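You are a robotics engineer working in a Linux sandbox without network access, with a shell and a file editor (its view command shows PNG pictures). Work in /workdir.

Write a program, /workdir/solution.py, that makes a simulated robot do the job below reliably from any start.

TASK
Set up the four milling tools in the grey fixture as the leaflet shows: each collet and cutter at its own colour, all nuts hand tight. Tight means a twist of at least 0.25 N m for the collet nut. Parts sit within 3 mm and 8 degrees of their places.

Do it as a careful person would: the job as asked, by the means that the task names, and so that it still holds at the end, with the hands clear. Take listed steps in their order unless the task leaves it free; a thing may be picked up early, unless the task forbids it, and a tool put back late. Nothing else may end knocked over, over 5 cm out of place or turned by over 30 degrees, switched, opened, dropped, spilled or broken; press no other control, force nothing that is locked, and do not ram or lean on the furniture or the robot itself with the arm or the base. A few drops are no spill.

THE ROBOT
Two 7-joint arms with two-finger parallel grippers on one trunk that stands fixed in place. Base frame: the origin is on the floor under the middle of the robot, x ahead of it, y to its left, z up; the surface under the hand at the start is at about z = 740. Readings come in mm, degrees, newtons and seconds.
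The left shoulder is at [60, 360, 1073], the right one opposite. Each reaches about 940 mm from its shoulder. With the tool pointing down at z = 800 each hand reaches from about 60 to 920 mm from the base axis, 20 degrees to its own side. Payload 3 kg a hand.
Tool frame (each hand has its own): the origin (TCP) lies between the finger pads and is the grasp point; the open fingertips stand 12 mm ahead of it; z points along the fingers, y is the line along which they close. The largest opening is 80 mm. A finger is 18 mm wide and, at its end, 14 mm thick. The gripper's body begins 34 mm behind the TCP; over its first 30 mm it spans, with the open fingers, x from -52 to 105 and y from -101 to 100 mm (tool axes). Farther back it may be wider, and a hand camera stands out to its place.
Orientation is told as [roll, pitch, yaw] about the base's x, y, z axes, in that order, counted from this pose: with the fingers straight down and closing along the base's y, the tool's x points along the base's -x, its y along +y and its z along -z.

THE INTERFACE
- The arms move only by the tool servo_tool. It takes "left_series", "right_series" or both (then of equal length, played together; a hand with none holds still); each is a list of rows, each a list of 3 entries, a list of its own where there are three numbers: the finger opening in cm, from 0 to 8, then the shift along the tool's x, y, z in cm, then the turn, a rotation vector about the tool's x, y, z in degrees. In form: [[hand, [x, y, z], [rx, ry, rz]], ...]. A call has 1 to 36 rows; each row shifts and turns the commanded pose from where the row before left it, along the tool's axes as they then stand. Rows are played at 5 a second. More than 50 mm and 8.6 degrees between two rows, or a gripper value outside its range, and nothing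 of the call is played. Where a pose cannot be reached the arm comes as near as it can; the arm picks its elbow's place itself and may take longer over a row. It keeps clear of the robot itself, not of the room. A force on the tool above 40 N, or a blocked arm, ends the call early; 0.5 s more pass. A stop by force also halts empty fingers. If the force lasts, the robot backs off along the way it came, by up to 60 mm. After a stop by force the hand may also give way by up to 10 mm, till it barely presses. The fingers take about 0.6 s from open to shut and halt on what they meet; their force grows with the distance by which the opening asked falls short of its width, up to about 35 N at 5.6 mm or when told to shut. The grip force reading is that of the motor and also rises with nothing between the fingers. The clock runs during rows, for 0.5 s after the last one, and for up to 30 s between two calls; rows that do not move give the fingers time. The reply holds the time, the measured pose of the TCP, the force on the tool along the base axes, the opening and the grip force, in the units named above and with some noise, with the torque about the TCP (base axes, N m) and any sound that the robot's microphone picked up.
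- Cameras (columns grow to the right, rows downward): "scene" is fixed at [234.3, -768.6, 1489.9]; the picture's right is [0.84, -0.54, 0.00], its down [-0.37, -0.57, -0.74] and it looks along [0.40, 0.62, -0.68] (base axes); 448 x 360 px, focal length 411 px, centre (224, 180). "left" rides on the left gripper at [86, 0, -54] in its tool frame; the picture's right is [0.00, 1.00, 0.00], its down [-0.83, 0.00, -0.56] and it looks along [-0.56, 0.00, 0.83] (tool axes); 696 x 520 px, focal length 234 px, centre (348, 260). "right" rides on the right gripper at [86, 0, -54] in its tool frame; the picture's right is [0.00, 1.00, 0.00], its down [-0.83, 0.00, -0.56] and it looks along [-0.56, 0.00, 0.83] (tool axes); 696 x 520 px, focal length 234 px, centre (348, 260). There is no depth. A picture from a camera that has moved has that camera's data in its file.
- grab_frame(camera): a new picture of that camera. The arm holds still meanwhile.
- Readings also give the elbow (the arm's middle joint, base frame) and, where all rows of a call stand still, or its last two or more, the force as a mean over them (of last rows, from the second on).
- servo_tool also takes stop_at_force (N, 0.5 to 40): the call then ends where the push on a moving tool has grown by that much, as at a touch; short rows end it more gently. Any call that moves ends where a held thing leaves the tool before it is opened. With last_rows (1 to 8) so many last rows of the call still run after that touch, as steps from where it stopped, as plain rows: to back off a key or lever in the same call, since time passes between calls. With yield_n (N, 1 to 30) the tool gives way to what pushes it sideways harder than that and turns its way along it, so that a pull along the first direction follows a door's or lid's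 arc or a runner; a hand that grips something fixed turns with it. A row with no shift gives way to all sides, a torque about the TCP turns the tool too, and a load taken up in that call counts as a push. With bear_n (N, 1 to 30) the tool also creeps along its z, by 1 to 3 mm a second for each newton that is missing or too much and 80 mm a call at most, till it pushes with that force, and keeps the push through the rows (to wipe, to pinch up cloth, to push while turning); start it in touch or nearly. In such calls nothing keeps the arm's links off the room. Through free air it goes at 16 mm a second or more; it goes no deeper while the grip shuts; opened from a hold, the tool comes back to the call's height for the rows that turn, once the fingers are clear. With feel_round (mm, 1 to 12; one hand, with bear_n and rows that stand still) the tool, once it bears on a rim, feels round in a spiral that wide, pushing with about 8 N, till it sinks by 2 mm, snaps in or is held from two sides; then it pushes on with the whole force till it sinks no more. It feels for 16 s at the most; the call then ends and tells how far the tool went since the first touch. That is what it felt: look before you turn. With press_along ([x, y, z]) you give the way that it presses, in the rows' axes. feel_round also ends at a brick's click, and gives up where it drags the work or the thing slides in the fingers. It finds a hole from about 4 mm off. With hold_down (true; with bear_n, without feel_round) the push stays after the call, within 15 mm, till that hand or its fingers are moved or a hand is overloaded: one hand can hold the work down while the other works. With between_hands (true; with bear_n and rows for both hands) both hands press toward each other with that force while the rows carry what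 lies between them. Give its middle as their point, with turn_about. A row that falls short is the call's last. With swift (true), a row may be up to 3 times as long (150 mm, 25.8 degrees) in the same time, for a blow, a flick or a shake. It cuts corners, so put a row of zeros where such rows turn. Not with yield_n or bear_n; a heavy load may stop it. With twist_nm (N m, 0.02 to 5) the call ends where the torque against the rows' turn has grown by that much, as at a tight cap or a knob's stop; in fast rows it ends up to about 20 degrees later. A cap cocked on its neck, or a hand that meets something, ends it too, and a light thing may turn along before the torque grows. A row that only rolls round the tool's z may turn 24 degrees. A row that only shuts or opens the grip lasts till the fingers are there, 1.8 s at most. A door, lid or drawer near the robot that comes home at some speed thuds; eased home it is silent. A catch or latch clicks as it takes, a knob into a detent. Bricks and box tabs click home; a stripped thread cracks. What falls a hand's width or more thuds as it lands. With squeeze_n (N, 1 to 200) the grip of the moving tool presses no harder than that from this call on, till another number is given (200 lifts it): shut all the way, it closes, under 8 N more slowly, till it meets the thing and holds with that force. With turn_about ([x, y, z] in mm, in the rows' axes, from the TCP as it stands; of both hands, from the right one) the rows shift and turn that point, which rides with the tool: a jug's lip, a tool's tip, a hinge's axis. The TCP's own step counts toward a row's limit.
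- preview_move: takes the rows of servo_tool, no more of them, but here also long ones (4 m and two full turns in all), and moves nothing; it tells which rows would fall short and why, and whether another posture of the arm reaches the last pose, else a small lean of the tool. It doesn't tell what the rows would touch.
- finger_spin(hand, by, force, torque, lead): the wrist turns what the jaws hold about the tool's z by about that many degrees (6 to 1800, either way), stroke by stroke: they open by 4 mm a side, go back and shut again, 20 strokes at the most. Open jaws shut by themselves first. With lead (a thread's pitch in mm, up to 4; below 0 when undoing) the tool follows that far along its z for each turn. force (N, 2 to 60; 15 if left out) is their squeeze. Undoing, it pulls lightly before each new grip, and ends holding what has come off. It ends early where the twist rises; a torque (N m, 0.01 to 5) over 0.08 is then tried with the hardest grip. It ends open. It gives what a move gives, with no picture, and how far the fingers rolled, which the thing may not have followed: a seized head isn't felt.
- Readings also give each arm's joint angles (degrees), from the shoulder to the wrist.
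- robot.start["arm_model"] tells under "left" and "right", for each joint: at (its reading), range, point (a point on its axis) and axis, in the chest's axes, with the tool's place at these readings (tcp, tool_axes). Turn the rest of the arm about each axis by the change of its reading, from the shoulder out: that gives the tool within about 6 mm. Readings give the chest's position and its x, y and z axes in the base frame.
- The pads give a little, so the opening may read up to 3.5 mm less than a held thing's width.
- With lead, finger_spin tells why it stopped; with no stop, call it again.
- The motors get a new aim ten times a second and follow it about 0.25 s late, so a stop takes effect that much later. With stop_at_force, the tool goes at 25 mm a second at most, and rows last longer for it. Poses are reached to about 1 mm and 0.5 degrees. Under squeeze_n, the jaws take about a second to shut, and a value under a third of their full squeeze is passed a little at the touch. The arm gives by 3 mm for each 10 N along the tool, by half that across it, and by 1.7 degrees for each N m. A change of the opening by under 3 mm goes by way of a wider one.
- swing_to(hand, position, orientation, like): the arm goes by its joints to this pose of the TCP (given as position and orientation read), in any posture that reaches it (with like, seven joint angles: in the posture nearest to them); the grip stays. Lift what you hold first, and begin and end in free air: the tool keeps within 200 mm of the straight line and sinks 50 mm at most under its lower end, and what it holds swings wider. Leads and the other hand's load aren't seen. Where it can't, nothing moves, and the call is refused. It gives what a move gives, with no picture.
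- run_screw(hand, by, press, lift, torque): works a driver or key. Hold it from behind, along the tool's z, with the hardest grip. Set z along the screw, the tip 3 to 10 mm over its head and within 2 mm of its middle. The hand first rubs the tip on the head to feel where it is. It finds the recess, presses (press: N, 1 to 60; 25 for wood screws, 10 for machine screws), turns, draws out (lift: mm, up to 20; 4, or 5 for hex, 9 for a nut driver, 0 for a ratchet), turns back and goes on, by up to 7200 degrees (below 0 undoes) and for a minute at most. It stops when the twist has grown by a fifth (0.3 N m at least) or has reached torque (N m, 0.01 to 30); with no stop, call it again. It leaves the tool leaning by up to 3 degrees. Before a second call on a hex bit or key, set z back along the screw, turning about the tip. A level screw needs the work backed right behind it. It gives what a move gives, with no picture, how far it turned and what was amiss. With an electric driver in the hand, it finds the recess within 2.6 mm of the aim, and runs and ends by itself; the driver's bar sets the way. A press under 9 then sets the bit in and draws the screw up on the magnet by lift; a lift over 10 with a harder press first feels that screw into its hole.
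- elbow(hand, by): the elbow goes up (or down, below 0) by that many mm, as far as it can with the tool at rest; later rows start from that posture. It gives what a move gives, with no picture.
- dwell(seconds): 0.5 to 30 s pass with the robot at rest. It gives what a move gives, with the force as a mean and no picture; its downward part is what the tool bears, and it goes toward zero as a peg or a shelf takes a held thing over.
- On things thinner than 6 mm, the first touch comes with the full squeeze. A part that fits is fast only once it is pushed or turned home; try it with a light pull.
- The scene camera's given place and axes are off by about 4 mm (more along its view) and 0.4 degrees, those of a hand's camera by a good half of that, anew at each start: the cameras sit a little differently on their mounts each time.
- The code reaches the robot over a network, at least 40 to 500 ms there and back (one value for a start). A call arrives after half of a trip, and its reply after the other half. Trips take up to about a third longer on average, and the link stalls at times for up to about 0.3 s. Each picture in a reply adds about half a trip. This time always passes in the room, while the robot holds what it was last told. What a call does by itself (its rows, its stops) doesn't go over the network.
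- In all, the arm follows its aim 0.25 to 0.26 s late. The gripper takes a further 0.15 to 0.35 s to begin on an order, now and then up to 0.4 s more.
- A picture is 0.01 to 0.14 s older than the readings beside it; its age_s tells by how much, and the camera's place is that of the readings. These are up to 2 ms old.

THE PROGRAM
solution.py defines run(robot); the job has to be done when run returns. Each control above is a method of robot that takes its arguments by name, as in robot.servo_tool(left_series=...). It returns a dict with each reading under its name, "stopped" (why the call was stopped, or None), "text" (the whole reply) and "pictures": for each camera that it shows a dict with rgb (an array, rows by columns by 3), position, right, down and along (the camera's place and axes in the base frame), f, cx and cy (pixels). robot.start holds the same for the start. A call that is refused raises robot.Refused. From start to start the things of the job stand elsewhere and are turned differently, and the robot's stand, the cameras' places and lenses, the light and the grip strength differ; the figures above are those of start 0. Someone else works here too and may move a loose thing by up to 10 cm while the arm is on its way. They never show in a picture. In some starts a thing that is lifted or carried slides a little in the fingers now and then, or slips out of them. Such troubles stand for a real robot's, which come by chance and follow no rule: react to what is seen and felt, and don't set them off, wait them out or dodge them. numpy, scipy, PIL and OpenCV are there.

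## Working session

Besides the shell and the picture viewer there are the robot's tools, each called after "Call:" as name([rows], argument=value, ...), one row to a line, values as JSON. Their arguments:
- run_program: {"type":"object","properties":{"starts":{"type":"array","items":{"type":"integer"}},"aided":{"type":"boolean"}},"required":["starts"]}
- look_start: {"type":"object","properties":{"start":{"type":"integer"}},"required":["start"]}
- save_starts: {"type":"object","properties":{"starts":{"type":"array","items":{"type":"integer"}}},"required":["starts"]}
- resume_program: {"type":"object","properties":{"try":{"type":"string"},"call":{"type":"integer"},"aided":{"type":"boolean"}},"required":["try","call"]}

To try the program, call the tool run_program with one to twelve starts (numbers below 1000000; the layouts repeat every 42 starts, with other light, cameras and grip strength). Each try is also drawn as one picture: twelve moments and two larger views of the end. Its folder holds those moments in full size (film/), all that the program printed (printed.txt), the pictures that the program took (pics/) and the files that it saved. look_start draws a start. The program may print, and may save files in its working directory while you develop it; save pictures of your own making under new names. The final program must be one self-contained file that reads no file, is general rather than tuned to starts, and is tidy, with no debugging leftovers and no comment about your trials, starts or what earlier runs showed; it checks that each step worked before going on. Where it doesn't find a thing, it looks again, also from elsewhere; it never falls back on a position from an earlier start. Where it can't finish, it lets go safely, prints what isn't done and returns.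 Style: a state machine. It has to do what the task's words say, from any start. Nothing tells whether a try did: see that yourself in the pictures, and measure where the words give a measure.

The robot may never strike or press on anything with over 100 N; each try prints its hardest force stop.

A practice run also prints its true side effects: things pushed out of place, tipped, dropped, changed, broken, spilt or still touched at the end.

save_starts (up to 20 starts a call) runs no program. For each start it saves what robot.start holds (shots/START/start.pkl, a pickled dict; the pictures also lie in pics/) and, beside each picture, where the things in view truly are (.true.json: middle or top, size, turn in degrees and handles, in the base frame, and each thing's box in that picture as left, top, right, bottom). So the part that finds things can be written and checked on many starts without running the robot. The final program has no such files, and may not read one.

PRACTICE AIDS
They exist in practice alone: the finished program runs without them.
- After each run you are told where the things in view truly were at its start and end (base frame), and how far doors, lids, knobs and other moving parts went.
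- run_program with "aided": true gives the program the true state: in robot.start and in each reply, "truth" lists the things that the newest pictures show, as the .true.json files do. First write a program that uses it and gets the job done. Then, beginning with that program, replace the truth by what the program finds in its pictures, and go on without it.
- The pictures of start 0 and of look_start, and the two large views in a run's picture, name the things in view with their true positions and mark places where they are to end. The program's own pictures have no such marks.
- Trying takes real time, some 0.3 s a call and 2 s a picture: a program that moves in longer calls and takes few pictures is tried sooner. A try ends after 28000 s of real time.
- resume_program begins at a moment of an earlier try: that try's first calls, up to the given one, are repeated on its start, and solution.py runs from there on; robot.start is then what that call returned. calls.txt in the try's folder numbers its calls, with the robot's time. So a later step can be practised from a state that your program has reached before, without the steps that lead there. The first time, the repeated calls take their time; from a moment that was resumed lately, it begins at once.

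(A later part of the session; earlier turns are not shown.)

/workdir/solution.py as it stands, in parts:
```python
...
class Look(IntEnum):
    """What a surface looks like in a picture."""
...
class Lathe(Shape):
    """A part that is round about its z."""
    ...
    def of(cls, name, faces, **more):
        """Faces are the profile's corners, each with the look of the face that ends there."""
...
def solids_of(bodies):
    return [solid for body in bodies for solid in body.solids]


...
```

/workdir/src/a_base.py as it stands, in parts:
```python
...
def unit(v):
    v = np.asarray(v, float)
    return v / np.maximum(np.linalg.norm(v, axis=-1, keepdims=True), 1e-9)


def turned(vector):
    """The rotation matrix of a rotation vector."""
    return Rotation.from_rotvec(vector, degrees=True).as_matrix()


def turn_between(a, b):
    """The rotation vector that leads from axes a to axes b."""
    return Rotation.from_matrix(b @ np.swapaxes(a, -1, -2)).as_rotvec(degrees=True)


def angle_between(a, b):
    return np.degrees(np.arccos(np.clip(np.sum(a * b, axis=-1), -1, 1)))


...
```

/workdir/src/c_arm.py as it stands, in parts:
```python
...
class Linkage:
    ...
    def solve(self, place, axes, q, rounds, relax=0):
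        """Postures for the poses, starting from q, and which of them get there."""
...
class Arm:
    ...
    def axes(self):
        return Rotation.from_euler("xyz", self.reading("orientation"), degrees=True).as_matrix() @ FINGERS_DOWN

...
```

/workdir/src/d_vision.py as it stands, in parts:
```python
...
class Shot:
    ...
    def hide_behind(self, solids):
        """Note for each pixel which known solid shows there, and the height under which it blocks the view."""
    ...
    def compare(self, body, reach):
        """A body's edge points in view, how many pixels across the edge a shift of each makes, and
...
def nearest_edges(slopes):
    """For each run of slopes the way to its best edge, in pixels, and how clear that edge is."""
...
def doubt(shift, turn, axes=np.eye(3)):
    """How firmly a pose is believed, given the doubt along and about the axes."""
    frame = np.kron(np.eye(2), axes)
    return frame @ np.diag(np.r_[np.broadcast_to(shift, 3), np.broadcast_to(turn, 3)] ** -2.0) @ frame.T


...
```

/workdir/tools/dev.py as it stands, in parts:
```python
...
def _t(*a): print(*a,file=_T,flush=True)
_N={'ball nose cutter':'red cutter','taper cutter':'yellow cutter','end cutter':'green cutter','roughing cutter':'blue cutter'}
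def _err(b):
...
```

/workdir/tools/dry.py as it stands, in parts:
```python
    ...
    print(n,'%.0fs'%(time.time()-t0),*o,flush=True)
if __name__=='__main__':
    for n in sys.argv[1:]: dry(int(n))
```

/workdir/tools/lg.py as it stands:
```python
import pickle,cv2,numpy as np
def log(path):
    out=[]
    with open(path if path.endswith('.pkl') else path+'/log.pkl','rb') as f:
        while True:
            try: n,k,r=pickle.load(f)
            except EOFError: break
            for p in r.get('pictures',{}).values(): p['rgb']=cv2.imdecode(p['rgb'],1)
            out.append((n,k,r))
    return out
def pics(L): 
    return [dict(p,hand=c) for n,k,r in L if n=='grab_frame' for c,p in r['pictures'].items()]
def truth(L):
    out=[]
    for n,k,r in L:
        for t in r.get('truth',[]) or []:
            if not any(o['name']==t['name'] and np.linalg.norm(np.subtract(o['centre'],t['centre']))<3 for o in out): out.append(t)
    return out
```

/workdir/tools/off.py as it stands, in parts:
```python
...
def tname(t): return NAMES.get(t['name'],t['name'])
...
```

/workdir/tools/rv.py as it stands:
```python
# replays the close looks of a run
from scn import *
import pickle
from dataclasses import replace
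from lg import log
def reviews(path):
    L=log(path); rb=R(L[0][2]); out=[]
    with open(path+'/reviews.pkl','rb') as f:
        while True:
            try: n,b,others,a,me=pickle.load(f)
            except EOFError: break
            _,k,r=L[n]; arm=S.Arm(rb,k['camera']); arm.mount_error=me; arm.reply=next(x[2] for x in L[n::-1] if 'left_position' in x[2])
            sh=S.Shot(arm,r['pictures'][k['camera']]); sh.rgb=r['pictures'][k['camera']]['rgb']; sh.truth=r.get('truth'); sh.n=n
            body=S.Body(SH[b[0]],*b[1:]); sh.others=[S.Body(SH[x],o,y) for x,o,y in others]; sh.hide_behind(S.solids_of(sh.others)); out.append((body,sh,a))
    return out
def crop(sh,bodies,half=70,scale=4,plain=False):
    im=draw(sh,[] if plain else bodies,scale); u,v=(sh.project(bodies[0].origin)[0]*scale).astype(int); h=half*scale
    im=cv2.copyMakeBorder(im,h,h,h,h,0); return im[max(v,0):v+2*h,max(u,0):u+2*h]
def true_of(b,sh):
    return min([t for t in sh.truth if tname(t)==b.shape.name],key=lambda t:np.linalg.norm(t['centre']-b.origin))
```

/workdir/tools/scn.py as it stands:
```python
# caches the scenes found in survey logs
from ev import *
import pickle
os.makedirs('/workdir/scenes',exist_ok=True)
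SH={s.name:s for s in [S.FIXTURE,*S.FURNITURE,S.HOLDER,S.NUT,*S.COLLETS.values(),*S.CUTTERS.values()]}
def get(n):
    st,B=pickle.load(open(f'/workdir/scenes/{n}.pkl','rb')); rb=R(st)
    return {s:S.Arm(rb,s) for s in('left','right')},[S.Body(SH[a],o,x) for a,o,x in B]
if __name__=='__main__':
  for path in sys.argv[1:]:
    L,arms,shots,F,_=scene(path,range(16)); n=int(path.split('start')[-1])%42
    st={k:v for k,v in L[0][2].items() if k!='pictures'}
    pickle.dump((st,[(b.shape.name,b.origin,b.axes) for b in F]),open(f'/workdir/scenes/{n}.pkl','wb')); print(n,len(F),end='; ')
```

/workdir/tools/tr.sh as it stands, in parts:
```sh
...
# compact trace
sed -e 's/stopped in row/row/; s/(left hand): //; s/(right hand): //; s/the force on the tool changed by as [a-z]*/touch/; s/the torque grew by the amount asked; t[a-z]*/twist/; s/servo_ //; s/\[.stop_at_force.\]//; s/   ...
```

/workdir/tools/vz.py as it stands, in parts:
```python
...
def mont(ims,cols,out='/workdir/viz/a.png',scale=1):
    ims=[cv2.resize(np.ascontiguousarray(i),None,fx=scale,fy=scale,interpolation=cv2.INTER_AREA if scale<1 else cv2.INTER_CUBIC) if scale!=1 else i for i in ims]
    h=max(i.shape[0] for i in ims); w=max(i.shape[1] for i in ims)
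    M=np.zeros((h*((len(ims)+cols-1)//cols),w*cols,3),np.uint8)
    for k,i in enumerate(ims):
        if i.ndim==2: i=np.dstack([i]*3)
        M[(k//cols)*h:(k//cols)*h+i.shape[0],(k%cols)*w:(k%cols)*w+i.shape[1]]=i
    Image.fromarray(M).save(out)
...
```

View /workdir/viz/a.png

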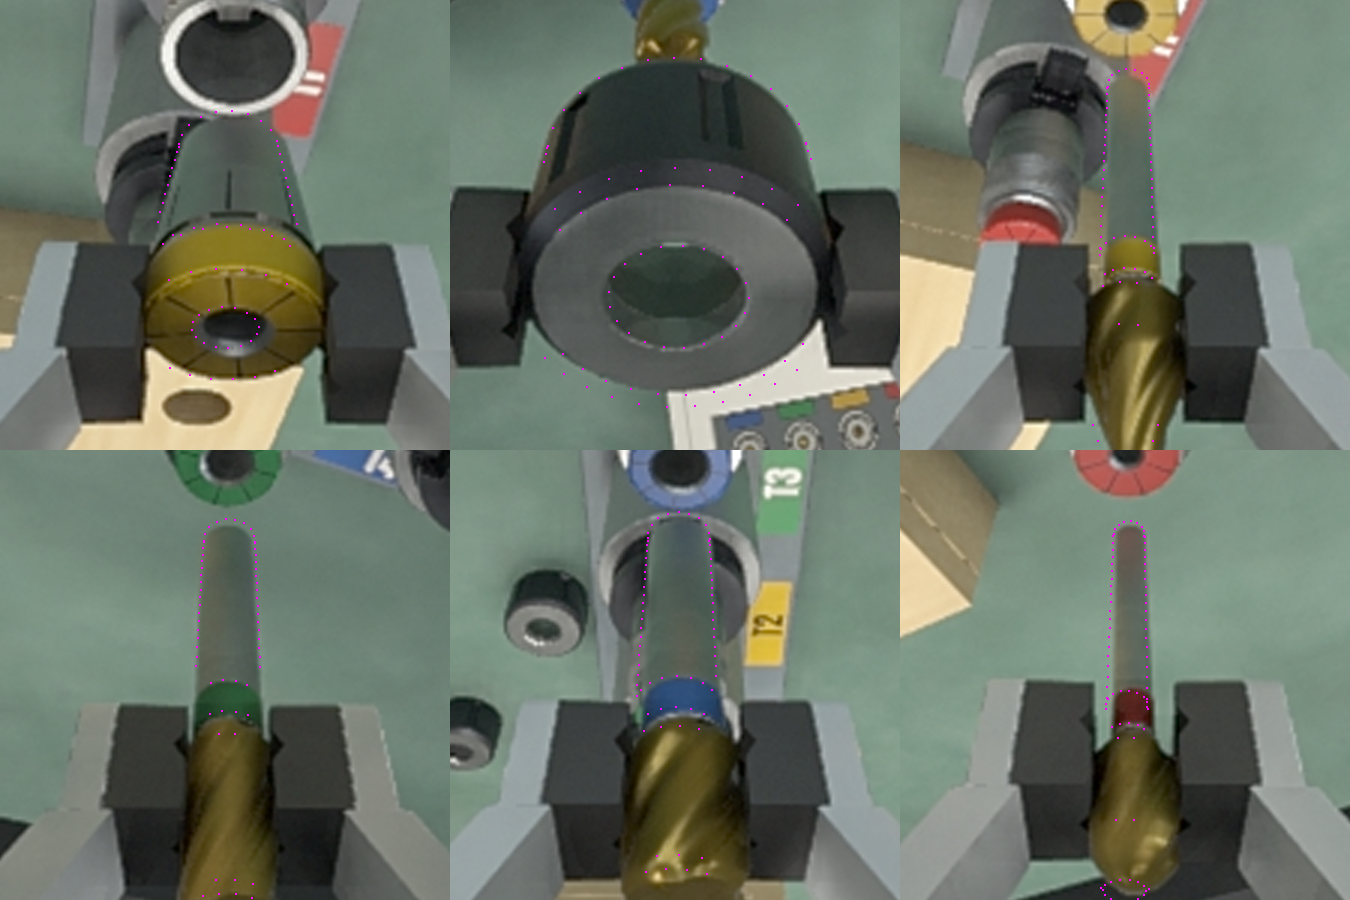

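```bash
cd /workdir; cat > tools/prof.py <<'E'
# joint fit of lathe profiles to close shots with truth
from rv import *
def lathe(name,prof): return S.Lathe.of(name,[(z,r,S.Look.STEEL) for z,r in prof],mark=None)
def data(runs):
    D=[]
    for run in runs:
        seen=set()
        for b,sh,a in reviews(run):
            if not sh.truth: continue
            sh.run=run
            for x in [b]+sh.others:
                if isinstance(x.shape,S.Lathe) and np.linalg.norm(x.origin-sh.eye)<215 and (sh.n,x.shape.name,tuple((x.origin/20).round())) not in seen and any(tname(t)==x.shape.name for t in sh.truth):
                    t=true_of(x,sh); seen.add((sh.n,x.shape.name,tuple((x.origin/20).round())))
                    if abs(S.angle_between(x.axis,S.UP)-t['tilt'])>2 or np.linalg.norm(x.origin-t['centre'])>4: continue
                    c=np.array(t['centre'],float)+(x.axis*(35-t['size'][2]/2) if 'cutter' in t['name'] else 0)
                    oth=[y for y in [b]+sh.others if np.linalg.norm(y.origin-x.origin)>3]
                    D.append((replace(x,origin=c),sh,oth))
    return D
def refine(D,name,prof,fixed=(),rounds=7):
    prof=np.array(prof,float); p0=prof.copy(); items=[[b,b,sh,o] for b,sh,o in D if b.shape.name in name]
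    for it in range(rounds):
        sp=lathe('x',prof); n=prof.size; A=np.eye(n)/.8**2; g=-A@(prof-p0).ravel(); back=[]; reach=3 if it<3 else 2; tot=0
        for j in fixed: A[j,j]+=1e6
        for x in items:
            b0,b,sh,o=x; b=replace(b,shape=sp); sh.hide_behind(S.solids_of(o)); P,rates,sl=sh.compare(b,reach)
            gaps,cl=S.nearest_edges(sl); w=cl/(1+(gaps/.6)**2); tot+=w.sum()
            loc=(P-b.origin)@b.axes; zr=np.c_[loc[:,2],np.hypot(loc[:,0],loc[:,1])]; rad=S.unit(loc*[1,1,0])@b.axes.T
            d=prof[1:]-prof[:-1]; u=np.clip(((zr[:,None]-prof[:-1])*d).sum(2)/((d*d).sum(1)+1e-9),0,1); k=np.linalg.norm(prof[:-1]+u[...,None]*d-zr[:,None],axis=2).argmin(1); i=np.arange(len(P)); u=u[i,k]
            J=np.zeros((len(P),len(prof),2)); e=np.c_[rates@b.axis,(rates*rad).sum(1)]; J[i,k]+=e*(1-u)[:,None]; J[i,k+1]+=e*u[:,None]; J=J.reshape(len(P),n)
            K=np.c_[rates,np.radians(np.cross(P-b.origin,rates))]; pr=S.doubt((.9,.9,.5),.7); gone=np.r_[b.origin-b0.origin,S.turn_between(b0.axes,b.axes)]
            H=np.linalg.inv(K.T*w@K+pr); h=K.T*w@gaps-pr@gone; C=J.T*w@K
            A+=J.T*w@J-C@H@C.T; g+=J.T*w@gaps-C@H@h; back.append((H,h,C))
        st=np.linalg.solve(A,g); prof+=st.reshape(-1,2)
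        for x,(H,h,C) in zip(items,back):
            s=H@(h-C.T@st); x[1]=replace(x[1],shape=sp,origin=x[1].origin+s[:3],axes=S.turned(s[3:])@x[1].axes)
    sd=np.sqrt(np.diag(np.linalg.inv(A))).reshape(-1,2)
    print(name[0],len(items),'w',round(tot),' '.join(f'({z:.1f},{r:.1f})'+('?' if s.max()>.4 else '') for (z,r),s in zip(prof,sd)),'shift',np.mean([x[1].origin-x[0].origin for x in items],0))
    return items
if __name__=='__main__':
    D=data(sys.argv[1:]); ims=[]
    def go(names,prof,fixed=()):
        it=refine(D,names,prof,fixed); it.sort(key=lambda x:np.linalg.norm(x[1].origin-x[2].eye))
        for x in (it[0],it[min(len(it)-1,len(it)//2)]):
            sh=x[2]; sh.hide_behind(S.solids_of(x[3])); keep=sh.rgb; sh.rgb=np.clip(255*(keep/255)**.7,0,255).astype(np.uint8)
            half=int(np.clip(234*(x[1].shape.top+12)/np.linalg.norm(x[1].origin-sh.eye),25,130)); ims.append(cv2.resize(crop(sh,[x[1]],half,4),(330,330),interpolation=cv2.INTER_AREA)); sh.rgb=keep
    go(['collet nut'],[(-12.5,16),(-12.5,20),(-11.5,21),(9.5,21),(12.5,18.5),(12.5,9)])
    go([c+' collet' for c in('red','yellow','green','blue')],[(-17,4),(-17,8.5),(7.5,12),(10,12),(16.5,12),(17,11.3),(17,0)])
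    go(['red cutter'],[(-35,0),(-35,2.5),(-34.3,3),(5,3),(10,3),(13,3),(23,6),(27,5.7),(30,3.3),(31,0)])
    go(['yellow cutter'],[(-35,0),(-35,3.5),(-34.3,4),(5,4),(10,4),(12,4),(15,7),(20,7),(36,2),(36,0)])
    go(['green cutter'],[(-35,0),(-35,4.5),(-34.3,5),(5,5),(10,5),(12,5),(14,6),(35,6),(35,0)])
    go(['blue cutter'],[(-35,0),(-35,5.5),(-34.3,6),(5,6),(10,6),(12,6),(14,8),(33,7.7),(33,0)])
    go(['tool holder'],[(-58,0),(-58,3),(-55,5.5),(-50,5.5),(-46,5),(-43,9),(5.5,16),(5.5,24.5),(21.5,24.5),(21.5,16),(44,16),(58,15.5),(58,12)])
    mont(ims,4)
E
cd tools; python3 prof.py ../runs/013_start2 ../runs/013_start24 ../runs/012_start0
```

```text
collet nut 23 w 1033 (-12.5,16.0)? (-11.9,20.8) (-11.4,20.9) (10.0,20.6) (12.4,18.3) (12.3,8.9) shift [ 0.05 -0.18  0.01]Traceback (most recent call last):
  File "/workdir/tools/prof.py", line 46, in <module>
    go(['collet nut'],[(-12.5,16),(-12.5,20),(-11.5,21),(9.5,21),(12.5,18.5),(12.5,9)])
    ~~^^^^^^^^^^^^^^^^^^^^^^^^^^^^^^^^^^^^^^^^^^^^^^^^^^^^^^^^^^^^^^^^^^^^^^^^^^^^^^^^^
  File "/workdir/tools/prof.py", line 45, in go
    half=int(np.clip(234*(x[1].shape.top+12)/np.linalg.norm(x[1].origin-sh.eye),25,130)); ims.append(cv2.resize(crop(sh,[x[1]],half,4),(330,330),interpolation=cv2.INTER_AREA)); sh.rgb=keep
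                                                                                                     ~~~~~~~~~~^^^^^^^^^^^^^^^^^^^^^^^^^^^^^^^^^^^^^^^^^^^^^^^^^^^^^^^^^^^^^^^
cv2.error: OpenCV(4.12.0) /io/opencv/modules/imgproc/src/resize.cpp:4208: error: (-215:Assertion failed) !ssize.empty() in function 'resize'
```

View /workdir/viz/a.png

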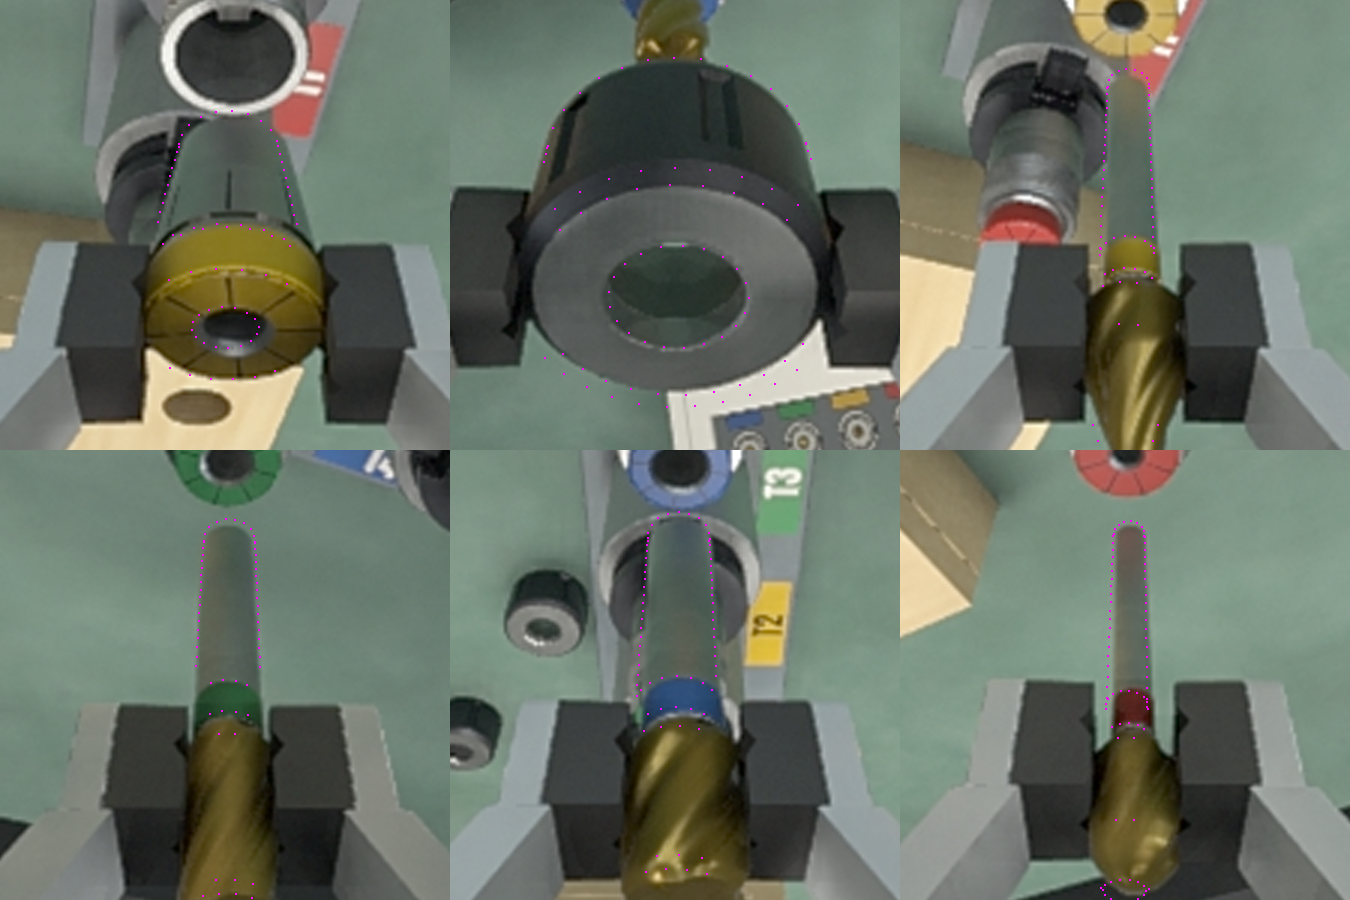

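```bash
cd /workdir; ls; wc -l src/*; cat src/a_base.py src/b_shapes.py
```

```text
pics
runs
scenes
shots
solution.py
src
start0
tools
viz
   73 src/a_base.py
  304 src/b_shapes.py
  170 src/c_arm.py
  312 src/d_vision.py
  158 src/e_plan.py
  534 src/f_job.py
 1551 total
"""Sets up four milling tools in the fixture: holders, collets, cutters, then nuts.

Lengths are in mm and angles in degrees, in the robot's base frame unless said otherwise.
"""
from collections import Counter
from dataclasses import dataclass, field, replace
from enum import Enum, IntEnum, auto
from functools import cache
from itertools import product

import cv2
import numpy as np
from scipy import ndimage
from scipy.spatial.transform import Rotation

# ---------------------------------------------------------------- geometry

TABLE = 740.0
UP = np.array([0.0, 0.0, 1.0])
FINGERS_DOWN = np.diag([-1.0, 1.0, -1.0])


class Setback(Exception):
    """A step did not work out; the state machine looks again and carries on."""


def unit(v):
    v = np.asarray(v, float)
    return v / np.maximum(np.linalg.norm(v, axis=-1, keepdims=True), 1e-9)


def turned(vector):
    """The rotation matrix of a rotation vector."""
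    return Rotation.from_rotvec(vector, degrees=True).as_matrix()


def turn_between(a, b):
    """The rotation vector that leads from axes a to axes b."""
    return Rotation.from_matrix(b @ np.swapaxes(a, -1, -2)).as_rotvec(degrees=True)


def angle_between(a, b):
    return np.degrees(np.arccos(np.clip(np.sum(a * b, axis=-1), -1, 1)))


def heading(yaw, rise=0.0):
    yaw, rise = np.radians(yaw), np.radians(rise)
    return np.array([np.cos(yaw) * np.cos(rise), np.sin(yaw) * np.cos(rise), np.sin(rise)])


def axes_along(axis):
    """Axes whose z is the given direction."""
    x = unit(np.cross([0, 1, 0] if abs(axis[2]) > 0.7 else UP, axis))
    return np.stack([x, np.cross(axis, x), axis], axis=1)


def tool_axes(yaw, lean=0.0):
    """The tool pointing down, leant about its closing line (camera up above 0), then turned."""
    angles = np.stack(np.broadcast_arrays(yaw, lean), axis=-1)
    return Rotation.from_euler("ZY", angles, degrees=True).as_matrix() @ FINGERS_DOWN


def circle(count):
    """Level directions, evenly spread."""
    angles = np.linspace(0, 2 * np.pi, count, endpoint=False)
    return np.column_stack([np.cos(angles), np.sin(angles), np.zeros(count)])


def grid(*ranges):
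    """All combinations of the given values, one a row."""
    return np.stack(np.meshgrid(*ranges, indexing="ij"), axis=-1).reshape(-1, len(ranges)).astype(float)


# ---------------------------------------------------------------- shapes

class Look(IntEnum):
    """What a surface looks like in a picture."""
    RED = 0
    YELLOW = auto()
    GREEN = auto()
    BLUE = auto()
    GOLD = auto()
    WOOD = auto()
    PAPER = auto()
    BENCH = auto()
    STEEL = auto()
    BLACK = auto()
    GREY = auto()
    NOT_WOOD = auto()
    ANY = auto()


COLOURS = (Look.RED, Look.YELLOW, Look.GREEN, Look.BLUE)


@dataclass
class Solid:
    """A box (size: half its width and depth) or a rod (size: its radius at either end)."""
    centre: np.ndarray
    axes: np.ndarray
    half_length: float
    size: tuple
    is_rod: bool
    look: Look

    @classmethod
    def box(cls, low, high, look=Look.ANY):
        half = np.subtract(high, low) / 2
        return cls(low + half, np.eye(3), half[2], tuple(half[:2]), False, look)

    @classmethod
    def rod(cls, low, high, radii, y=0.0):
        return cls(np.array([0, y, (low + high) / 2]), np.eye(3), (high - low) / 2, radii, True, Look.ANY)

    def moved(self, origin, axes):
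        return replace(self, centre=origin + axes @ self.centre, axes=axes @ self.axes)

    def ends(self):
        """The outlines of its two end faces."""
        if self.is_rod:
            rims = np.multiply.outer(self.size, circle(16))
        else:
            rims = np.stack([grid([-1, 1], [-1, 1], [0]) * [*self.size, 0]] * 2)
        return self.centre + (rims + np.multiply.outer([[-1], [1]], UP * self.half_length)) @ self.axes.T

    def distance(self, points):
        x, y, z = ((points - self.centre) @ self.axes).T
        if self.is_rod:
            gaps = [np.hypot(x, y) - np.interp(z, [-self.half_length, self.half_length], self.size)]
        else:
            gaps = [np.abs(x) - self.size[0], np.abs(y) - self.size[1]]
        gaps = np.array(gaps + [np.abs(z) - self.half_length])
        return np.sqrt((np.maximum(gaps, 0) ** 2).sum(axis=0)) + np.minimum(gaps.max(axis=0), 0)


def distance(solids, points, cap):
    """How far the points are from the solids, counted up to cap."""
    flat = points.reshape(-1, 3)
    gap = np.full(len(flat), float(cap))
    x, y, z = flat.T.copy()
    for solid in solids:
        corners = solid.ends().reshape(-1, 3)
        low, high = corners.min(axis=0) - cap, corners.max(axis=0) + cap
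        near = np.flatnonzero((z < high[2]) & (x > low[0]) & (x < high[0]) & (y > low[1]) & (y < high[1]))
        if len(near):
            gap[near] = np.minimum(gap[near], solid.distance(flat[near]))
    return gap.reshape(points.shape[:-1])


def line(start, end, spacing=5.0):
    """Points along an edge, each with the edge's direction."""
    step = np.subtract(end, start, dtype=float)
    n = int(np.ceil(np.linalg.norm(step) / spacing))
    return np.hstack([start + np.outer(np.arange(n) + 0.5, step / n), np.tile(unit(step), (n, 1))])


def rim(centre, radius, count):
    return np.hstack([centre + radius * circle(count), np.cross(UP, circle(count))])


def rectangle(xs, ys, z, spacing=5.0):
    corners = grid(xs, ys, [z])[[0, 1, 3, 2, 0]]
    return np.vstack([line(a, b, spacing) for a, b in zip(corners, corners[1:])])


def patch(points, look, normals=UP):
    """Points on a surface, each with its normal and its look."""
    return np.column_stack([points[:, :3], np.broadcast_to(normals, (len(points), 3)), np.full(len(points), look)])


@dataclass(eq=False)
class Shape:
    """A thing in its own frame: what it fills, how it looks, and how it can rest."""
    name: str
    solids: list
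    skin: np.ndarray
    edges: np.ndarray
    mark: tuple                  # its most telling spot: place, look and radius
    rests: tuple = ((0, 0),)     # tilt of its z, and height of its origin above what bears it

    def outline(self, eye):
        return self.edges


@dataclass(eq=False)
class Lathe(Shape):
    """A part that is round about its z."""
    profile: np.ndarray = None   # height and radius, from the foot round the outside to the top
    stands: bool = False         # whether it is safe upright on the bench
    grips: tuple = ()            # holds across it: height, width and cost
    pinches: tuple = ()          # holds along it: height, width and the TCP's distance from the axis

    @classmethod
    def of(cls, name, faces, **more):
        """Faces are the profile's corners, each with the look of the face that ends there."""
        profile = np.array([face[:2] for face in faces], float)
        solids, skin = [], []
        for (z0, r0), (z1, r1), (_, _, look) in zip(profile, profile[1:], faces[1:]):
            if z1 > z0:
                solids.append(Solid.rod(z0, z1, (r0, r1)))
            if look is not None:
                share = np.tile([0.2, 0.8, 0.5], 4)[:, None]
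                points = circle(12) * (r0 + (r1 - r0) * share) + UP * (z0 + (z1 - z0) * share)
                skin.append(patch(points, look, unit(circle(12) * (z1 - z0) - UP * (r1 - r0))))
        edges = np.vstack([rim(UP * z, r, int(12 + r)) for z, r in profile if r > 0])
        return cls(name, solids, np.vstack(skin), edges, profile=profile, **more)

    @property
    def foot(self):
        return self.profile[0, 0]

    @property
    def top(self):
        return self.profile[-1, 0]

    @property
    def hull(self):
        """Points all round it."""
        return np.vstack([solid.ends().reshape(-1, 3)[::2] for solid in self.solids])

    def outline(self, eye):
        """Its rims and its contour, as far as it does not hide them itself."""
        edges = [self.edges]
        for (z0, r0), (z1, r1) in zip(self.profile, self.profile[1:]):
            spread = (r0 + (r1 - r0) * (eye[2] - z0) / max(z1 - z0, 1e-6)) / max(np.hypot(*eye[:2]), 1e-6)
            if z1 > z0 and abs(spread) < 1:
                for sign in (-1, 1):
                    out = heading(np.degrees(np.arctan2(eye[1], eye[0]) + sign * np.arccos(spread)))
                    edges.append(line(out * r0 + UP * z0, out * r1 + UP * z1, 2.0))
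        edges = np.vstack(edges)
        rays = edges[:, None, :3] + unit(eye - edges[:, :3])[:, None] * np.geomspace(1.5, 70, 16)[:, None]
        radius = np.interp(rays[..., 2], *self.profile[1:-1].T, left=0, right=0)
        return edges[(np.hypot(rays[..., 0], rays[..., 1]) > radius - 0.2).all(axis=1)]


@dataclass(eq=False)
class Body:
    """A shape at a place."""
    shape: Shape
    origin: np.ndarray
    axes: np.ndarray
    grade: float = 0.0           # how well the pictures bear it out

    @property
    def axis(self):
        return self.axes[:, 2]

    @property
    def solids(self):
        return [solid.moved(self.origin, self.axes) for solid in self.shape.solids]

    def at(self, points):
        return self.origin + np.asarray(points, float) @ self.axes.T

    def within(self, place, axes):
        """The body as seen from a frame."""
        return replace(self, origin=(self.origin - place) @ axes, axes=axes.T @ self.axes)

    def carried(self, place, axes):
        """The body that is given in a frame, with that frame at this pose."""
        return replace(self, origin=place + axes @ self.origin, axes=axes @ self.axes)


def solids_of(bodies):
    return [solid for body in bodies for solid in body.solids]


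# ---------------------------------------------------------------- the things of the job

SOCKETS = dict(zip(COLOURS, (135.6, 45.2, -45.2, -135.6)))
PLATE_TOP, SOCKET_TOP, KEY_TOP = 11.6, 79.5, 88.0
HOLE_FLOOR = 6.0
BENCH = np.array([[-385, 480], [-660, 660]])   # its extent about the fixture, which is bolted to it


def fixture_shape():
    solids = [Solid.box((-60, -190, 0), (44, 190, PLATE_TOP), Look.GREY), Solid.box((-20, -209, 0), (4, 209, 9))]
    skin, edges = [], [rectangle((-60, 44), (-190, 190), PLATE_TOP, 8)]
    for colour, y in SOCKETS.items():
        top = np.array([0, y, SOCKET_TOP])
        solids += [Solid.rod(PLATE_TOP, SOCKET_TOP, (30.4, 30.4), y),
                   Solid.box(top + [-8, -30.5, 0], (8, y + 30.5, KEY_TOP)),
                   Solid.box((-57, y - 31, PLATE_TOP), (-35, y + 31, PLATE_TOP + 0.1), colour)]
        skin += [patch(grid([-51, -41], y + np.array([-25, -18, 18, 25]), [PLATE_TOP]), colour),
                 patch(top + 24 * circle(4), Look.STEEL)]
        rims = np.vstack([rim(top, 30.4, 48), rim(top, 17.3, 32)])
        edges += [rims[np.abs(rims[:, 0]) > 12], rectangle((-56, -36), (y - 30, y + 30), PLATE_TOP)]
    mark = ((-46, SOCKETS[Look.YELLOW], PLATE_TOP), Look.YELLOW, 20)
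    return Shape("fixture", solids, np.vstack(skin), np.vstack(edges), mark)


def wooden_shape(name, x, y, height):
    def border(margin):
        return rectangle((-x - margin, x + margin), (-y - margin, y + margin), height, 25)

    skin = [patch(border(-4), Look.WOOD), patch(border(-18), Look.WOOD), patch(border(8), Look.NOT_WOOD)]
    return Shape(name, [Solid.box((-x, -y, 0), (x, y, height), Look.WOOD)], np.vstack(skin),
                 rectangle((-x, x), (-y, y), height, 8), ((0, 0, height), Look.WOOD, 50))


def leaflet_shape():
    face = turned([0, 20, 0])
    solids = [Solid.box((0, -212, 0), (90, 212, 284)).moved(np.zeros(3), face)]
    skin = [patch(grid([0], np.linspace(-200, 200, 15), [12, 110, 125]) @ face.T, Look.PAPER),
            patch(grid([-12, -30], np.linspace(-200, 200, 15), [0]), Look.BENCH),
            patch(grid([0, 15, 30], [-240, -225, 225, 240], [0]), Look.BENCH)]
    edges = [line((0, -210, 0), (0, 210, 0), 10)] + [line((0, y, 0), face @ (0, y, 150), 8) for y in (-210, 210)]
    return Shape("leaflet", solids, np.vstack(skin), np.vstack(edges), ((55, 0, 15), Look.PAPER, 60))


def collet_shape(colour, bore):
    faces = [(-17, bore, None), (-17, 8.5, Look.STEEL), (10, 11.5, None), (10, 12, None), (17, 12, colour),
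             (17, bore, colour)]
    return Lathe.of(f"{colour.name.lower()} collet", faces, mark=((0, 0, 14), colour, 10),
                    rests=((0, 17), (83, 11), (180, 17)), stands=True, grips=((18, 24, 0), (0, 22, 1)),
                    pinches=((0, 34, 5), (0, 34, 9)))


def cutter_shape(colour, shank, head, shoulder, tip, length):
    faces = [(0, 0, None), (0, shank, None), (40, shank, None), (45.5, shank, colour), (50, head, None),
             (shoulder, head, Look.GOLD), (length, tip, None), (length, 0, None)]
    faces = [(z - 35, r, look) for z, r, look in faces]
    return Lathe.of(f"{colour.name.lower()} cutter", faces, mark=((0, 0, 20), Look.GOLD, 6),
                    rests=((0, 35), (86, head - 1)), grips=((20, 2 * head, 0),))


FIXTURE = fixture_shape()
FURNITURE = (wooden_shape("carrier", 90, 90, 70), wooden_shape("block", 120, 55, 20), leaflet_shape())
HOLDER = Lathe.of(
    "tool holder",
    [(-58, 0, None), (-58, 4, None), (-43, 6, Look.BLACK), (-43, 9, None), (5.5, 16, Look.STEEL),
     (5.5, 24.5, Look.BLACK), (21.5, 24.5, Look.BLACK), (21.5, 16, Look.BLACK), (44, 16, Look.STEEL),
     (58, 15.5, Look.STEEL), (58, 12, Look.STEEL)],
    mark=((0, 0, 13), Look.BLACK, 16), rests=((90, 23), (74, 21), (0, 58)),
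    grips=((41, 32, 0), (50, 32, 3), (13.5, 49, 1), (-8, 29, 1), (-20, 26, 4)), pinches=((13.5, 16, 30),))
NUT = Lathe.of(
    "collet nut",
    [(-12.5, 16, None), (-12.5, 21, Look.BLACK), (12.5, 21, Look.BLACK), (12.5, 18.5, None), (12.5, 9, Look.STEEL)],
    mark=((0, 0, 12), Look.STEEL, 20), rests=((0, 12.5), (90, 21), (180, 12.5)),
    stands=True, grips=((11, 42, 0), (0, 42, 1)))
CUTTER_SIZES = dict(zip(COLOURS, [(3, 6, 61, 2.5, 66), (4, 7, 56, 1.5, 71), (5, 6, 69, 5, 70), (6, 8, 67, 7, 68)]))
COLLETS = {colour: collet_shape(colour, sizes[0] + 0.4) for colour, sizes in CUTTER_SIZES.items()}
CUTTERS = {colour: cutter_shape(colour, *sizes) for colour, sizes in CUTTER_SIZES.items()}


# ---------------------------------------------------------------- the hand

def loft(near, far, spacing):
    """Points on a tapered block, given its two end faces as (x from, x to, y from, y to, z)."""
    near, far = np.array(near, float), np.array(far, float)
    levels = np.linspace(0, 1, int(np.ceil(abs(far[4] - near[4]) / spacing)) + 1)
    points = []
    for share in levels:
        x0, x1, y0, y1, z = near + (far - near) * share
        face = grid(*[np.linspace(a, b, int(np.ceil((b - a) / spacing)) + 1) for a, b in ((x0, x1), (y0, y1))], [z])
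        border = np.isin(face[:, 0], (x0, x1)) | np.isin(face[:, 1], (y0, y1))
        points.append(face[border | (share == 0)])
    return np.vstack(points)


FINGER = (loft((-9, 9, 0, 14, 12), (-9, 9, 0, 16, -8), 7), loft((-9, 9, 3, 16, -8), (-10.5, 10.5, 8, 26, -36), 10))


def fingers(opening, pieces=FINGER):
    """Points on both fingers in the tool's frame, for one opening or many."""
    finger = np.vstack(pieces) + np.multiply.outer(opening, [[0, 0.5, 0]])
    return np.concatenate([finger, finger * [1, -1, 1]], axis=-2)


HAND = np.vstack([loft((-16, 16, -101, 101, -35), (-32, 32, -101, 101, -98), 16),
                  loft((-52, -29, -16, 16, -40), (-52, -29, -16, 16, -88), 16),
                  loft((71, 106, -15, 15, -47), (71, 106, -15, 15, -85), 12),
                  loft((40, 72, -8, 8, -72), (25, 57, -8, 8, -92), 16),
                  grid([0], [0], [-105, -130, -160]).repeat(16, axis=0) + np.tile(46 * circle(16), (3, 1)),
                  loft((-35, 35, -90, -45, -108), (-35, 35, -90, -45, -150), 25)])
```

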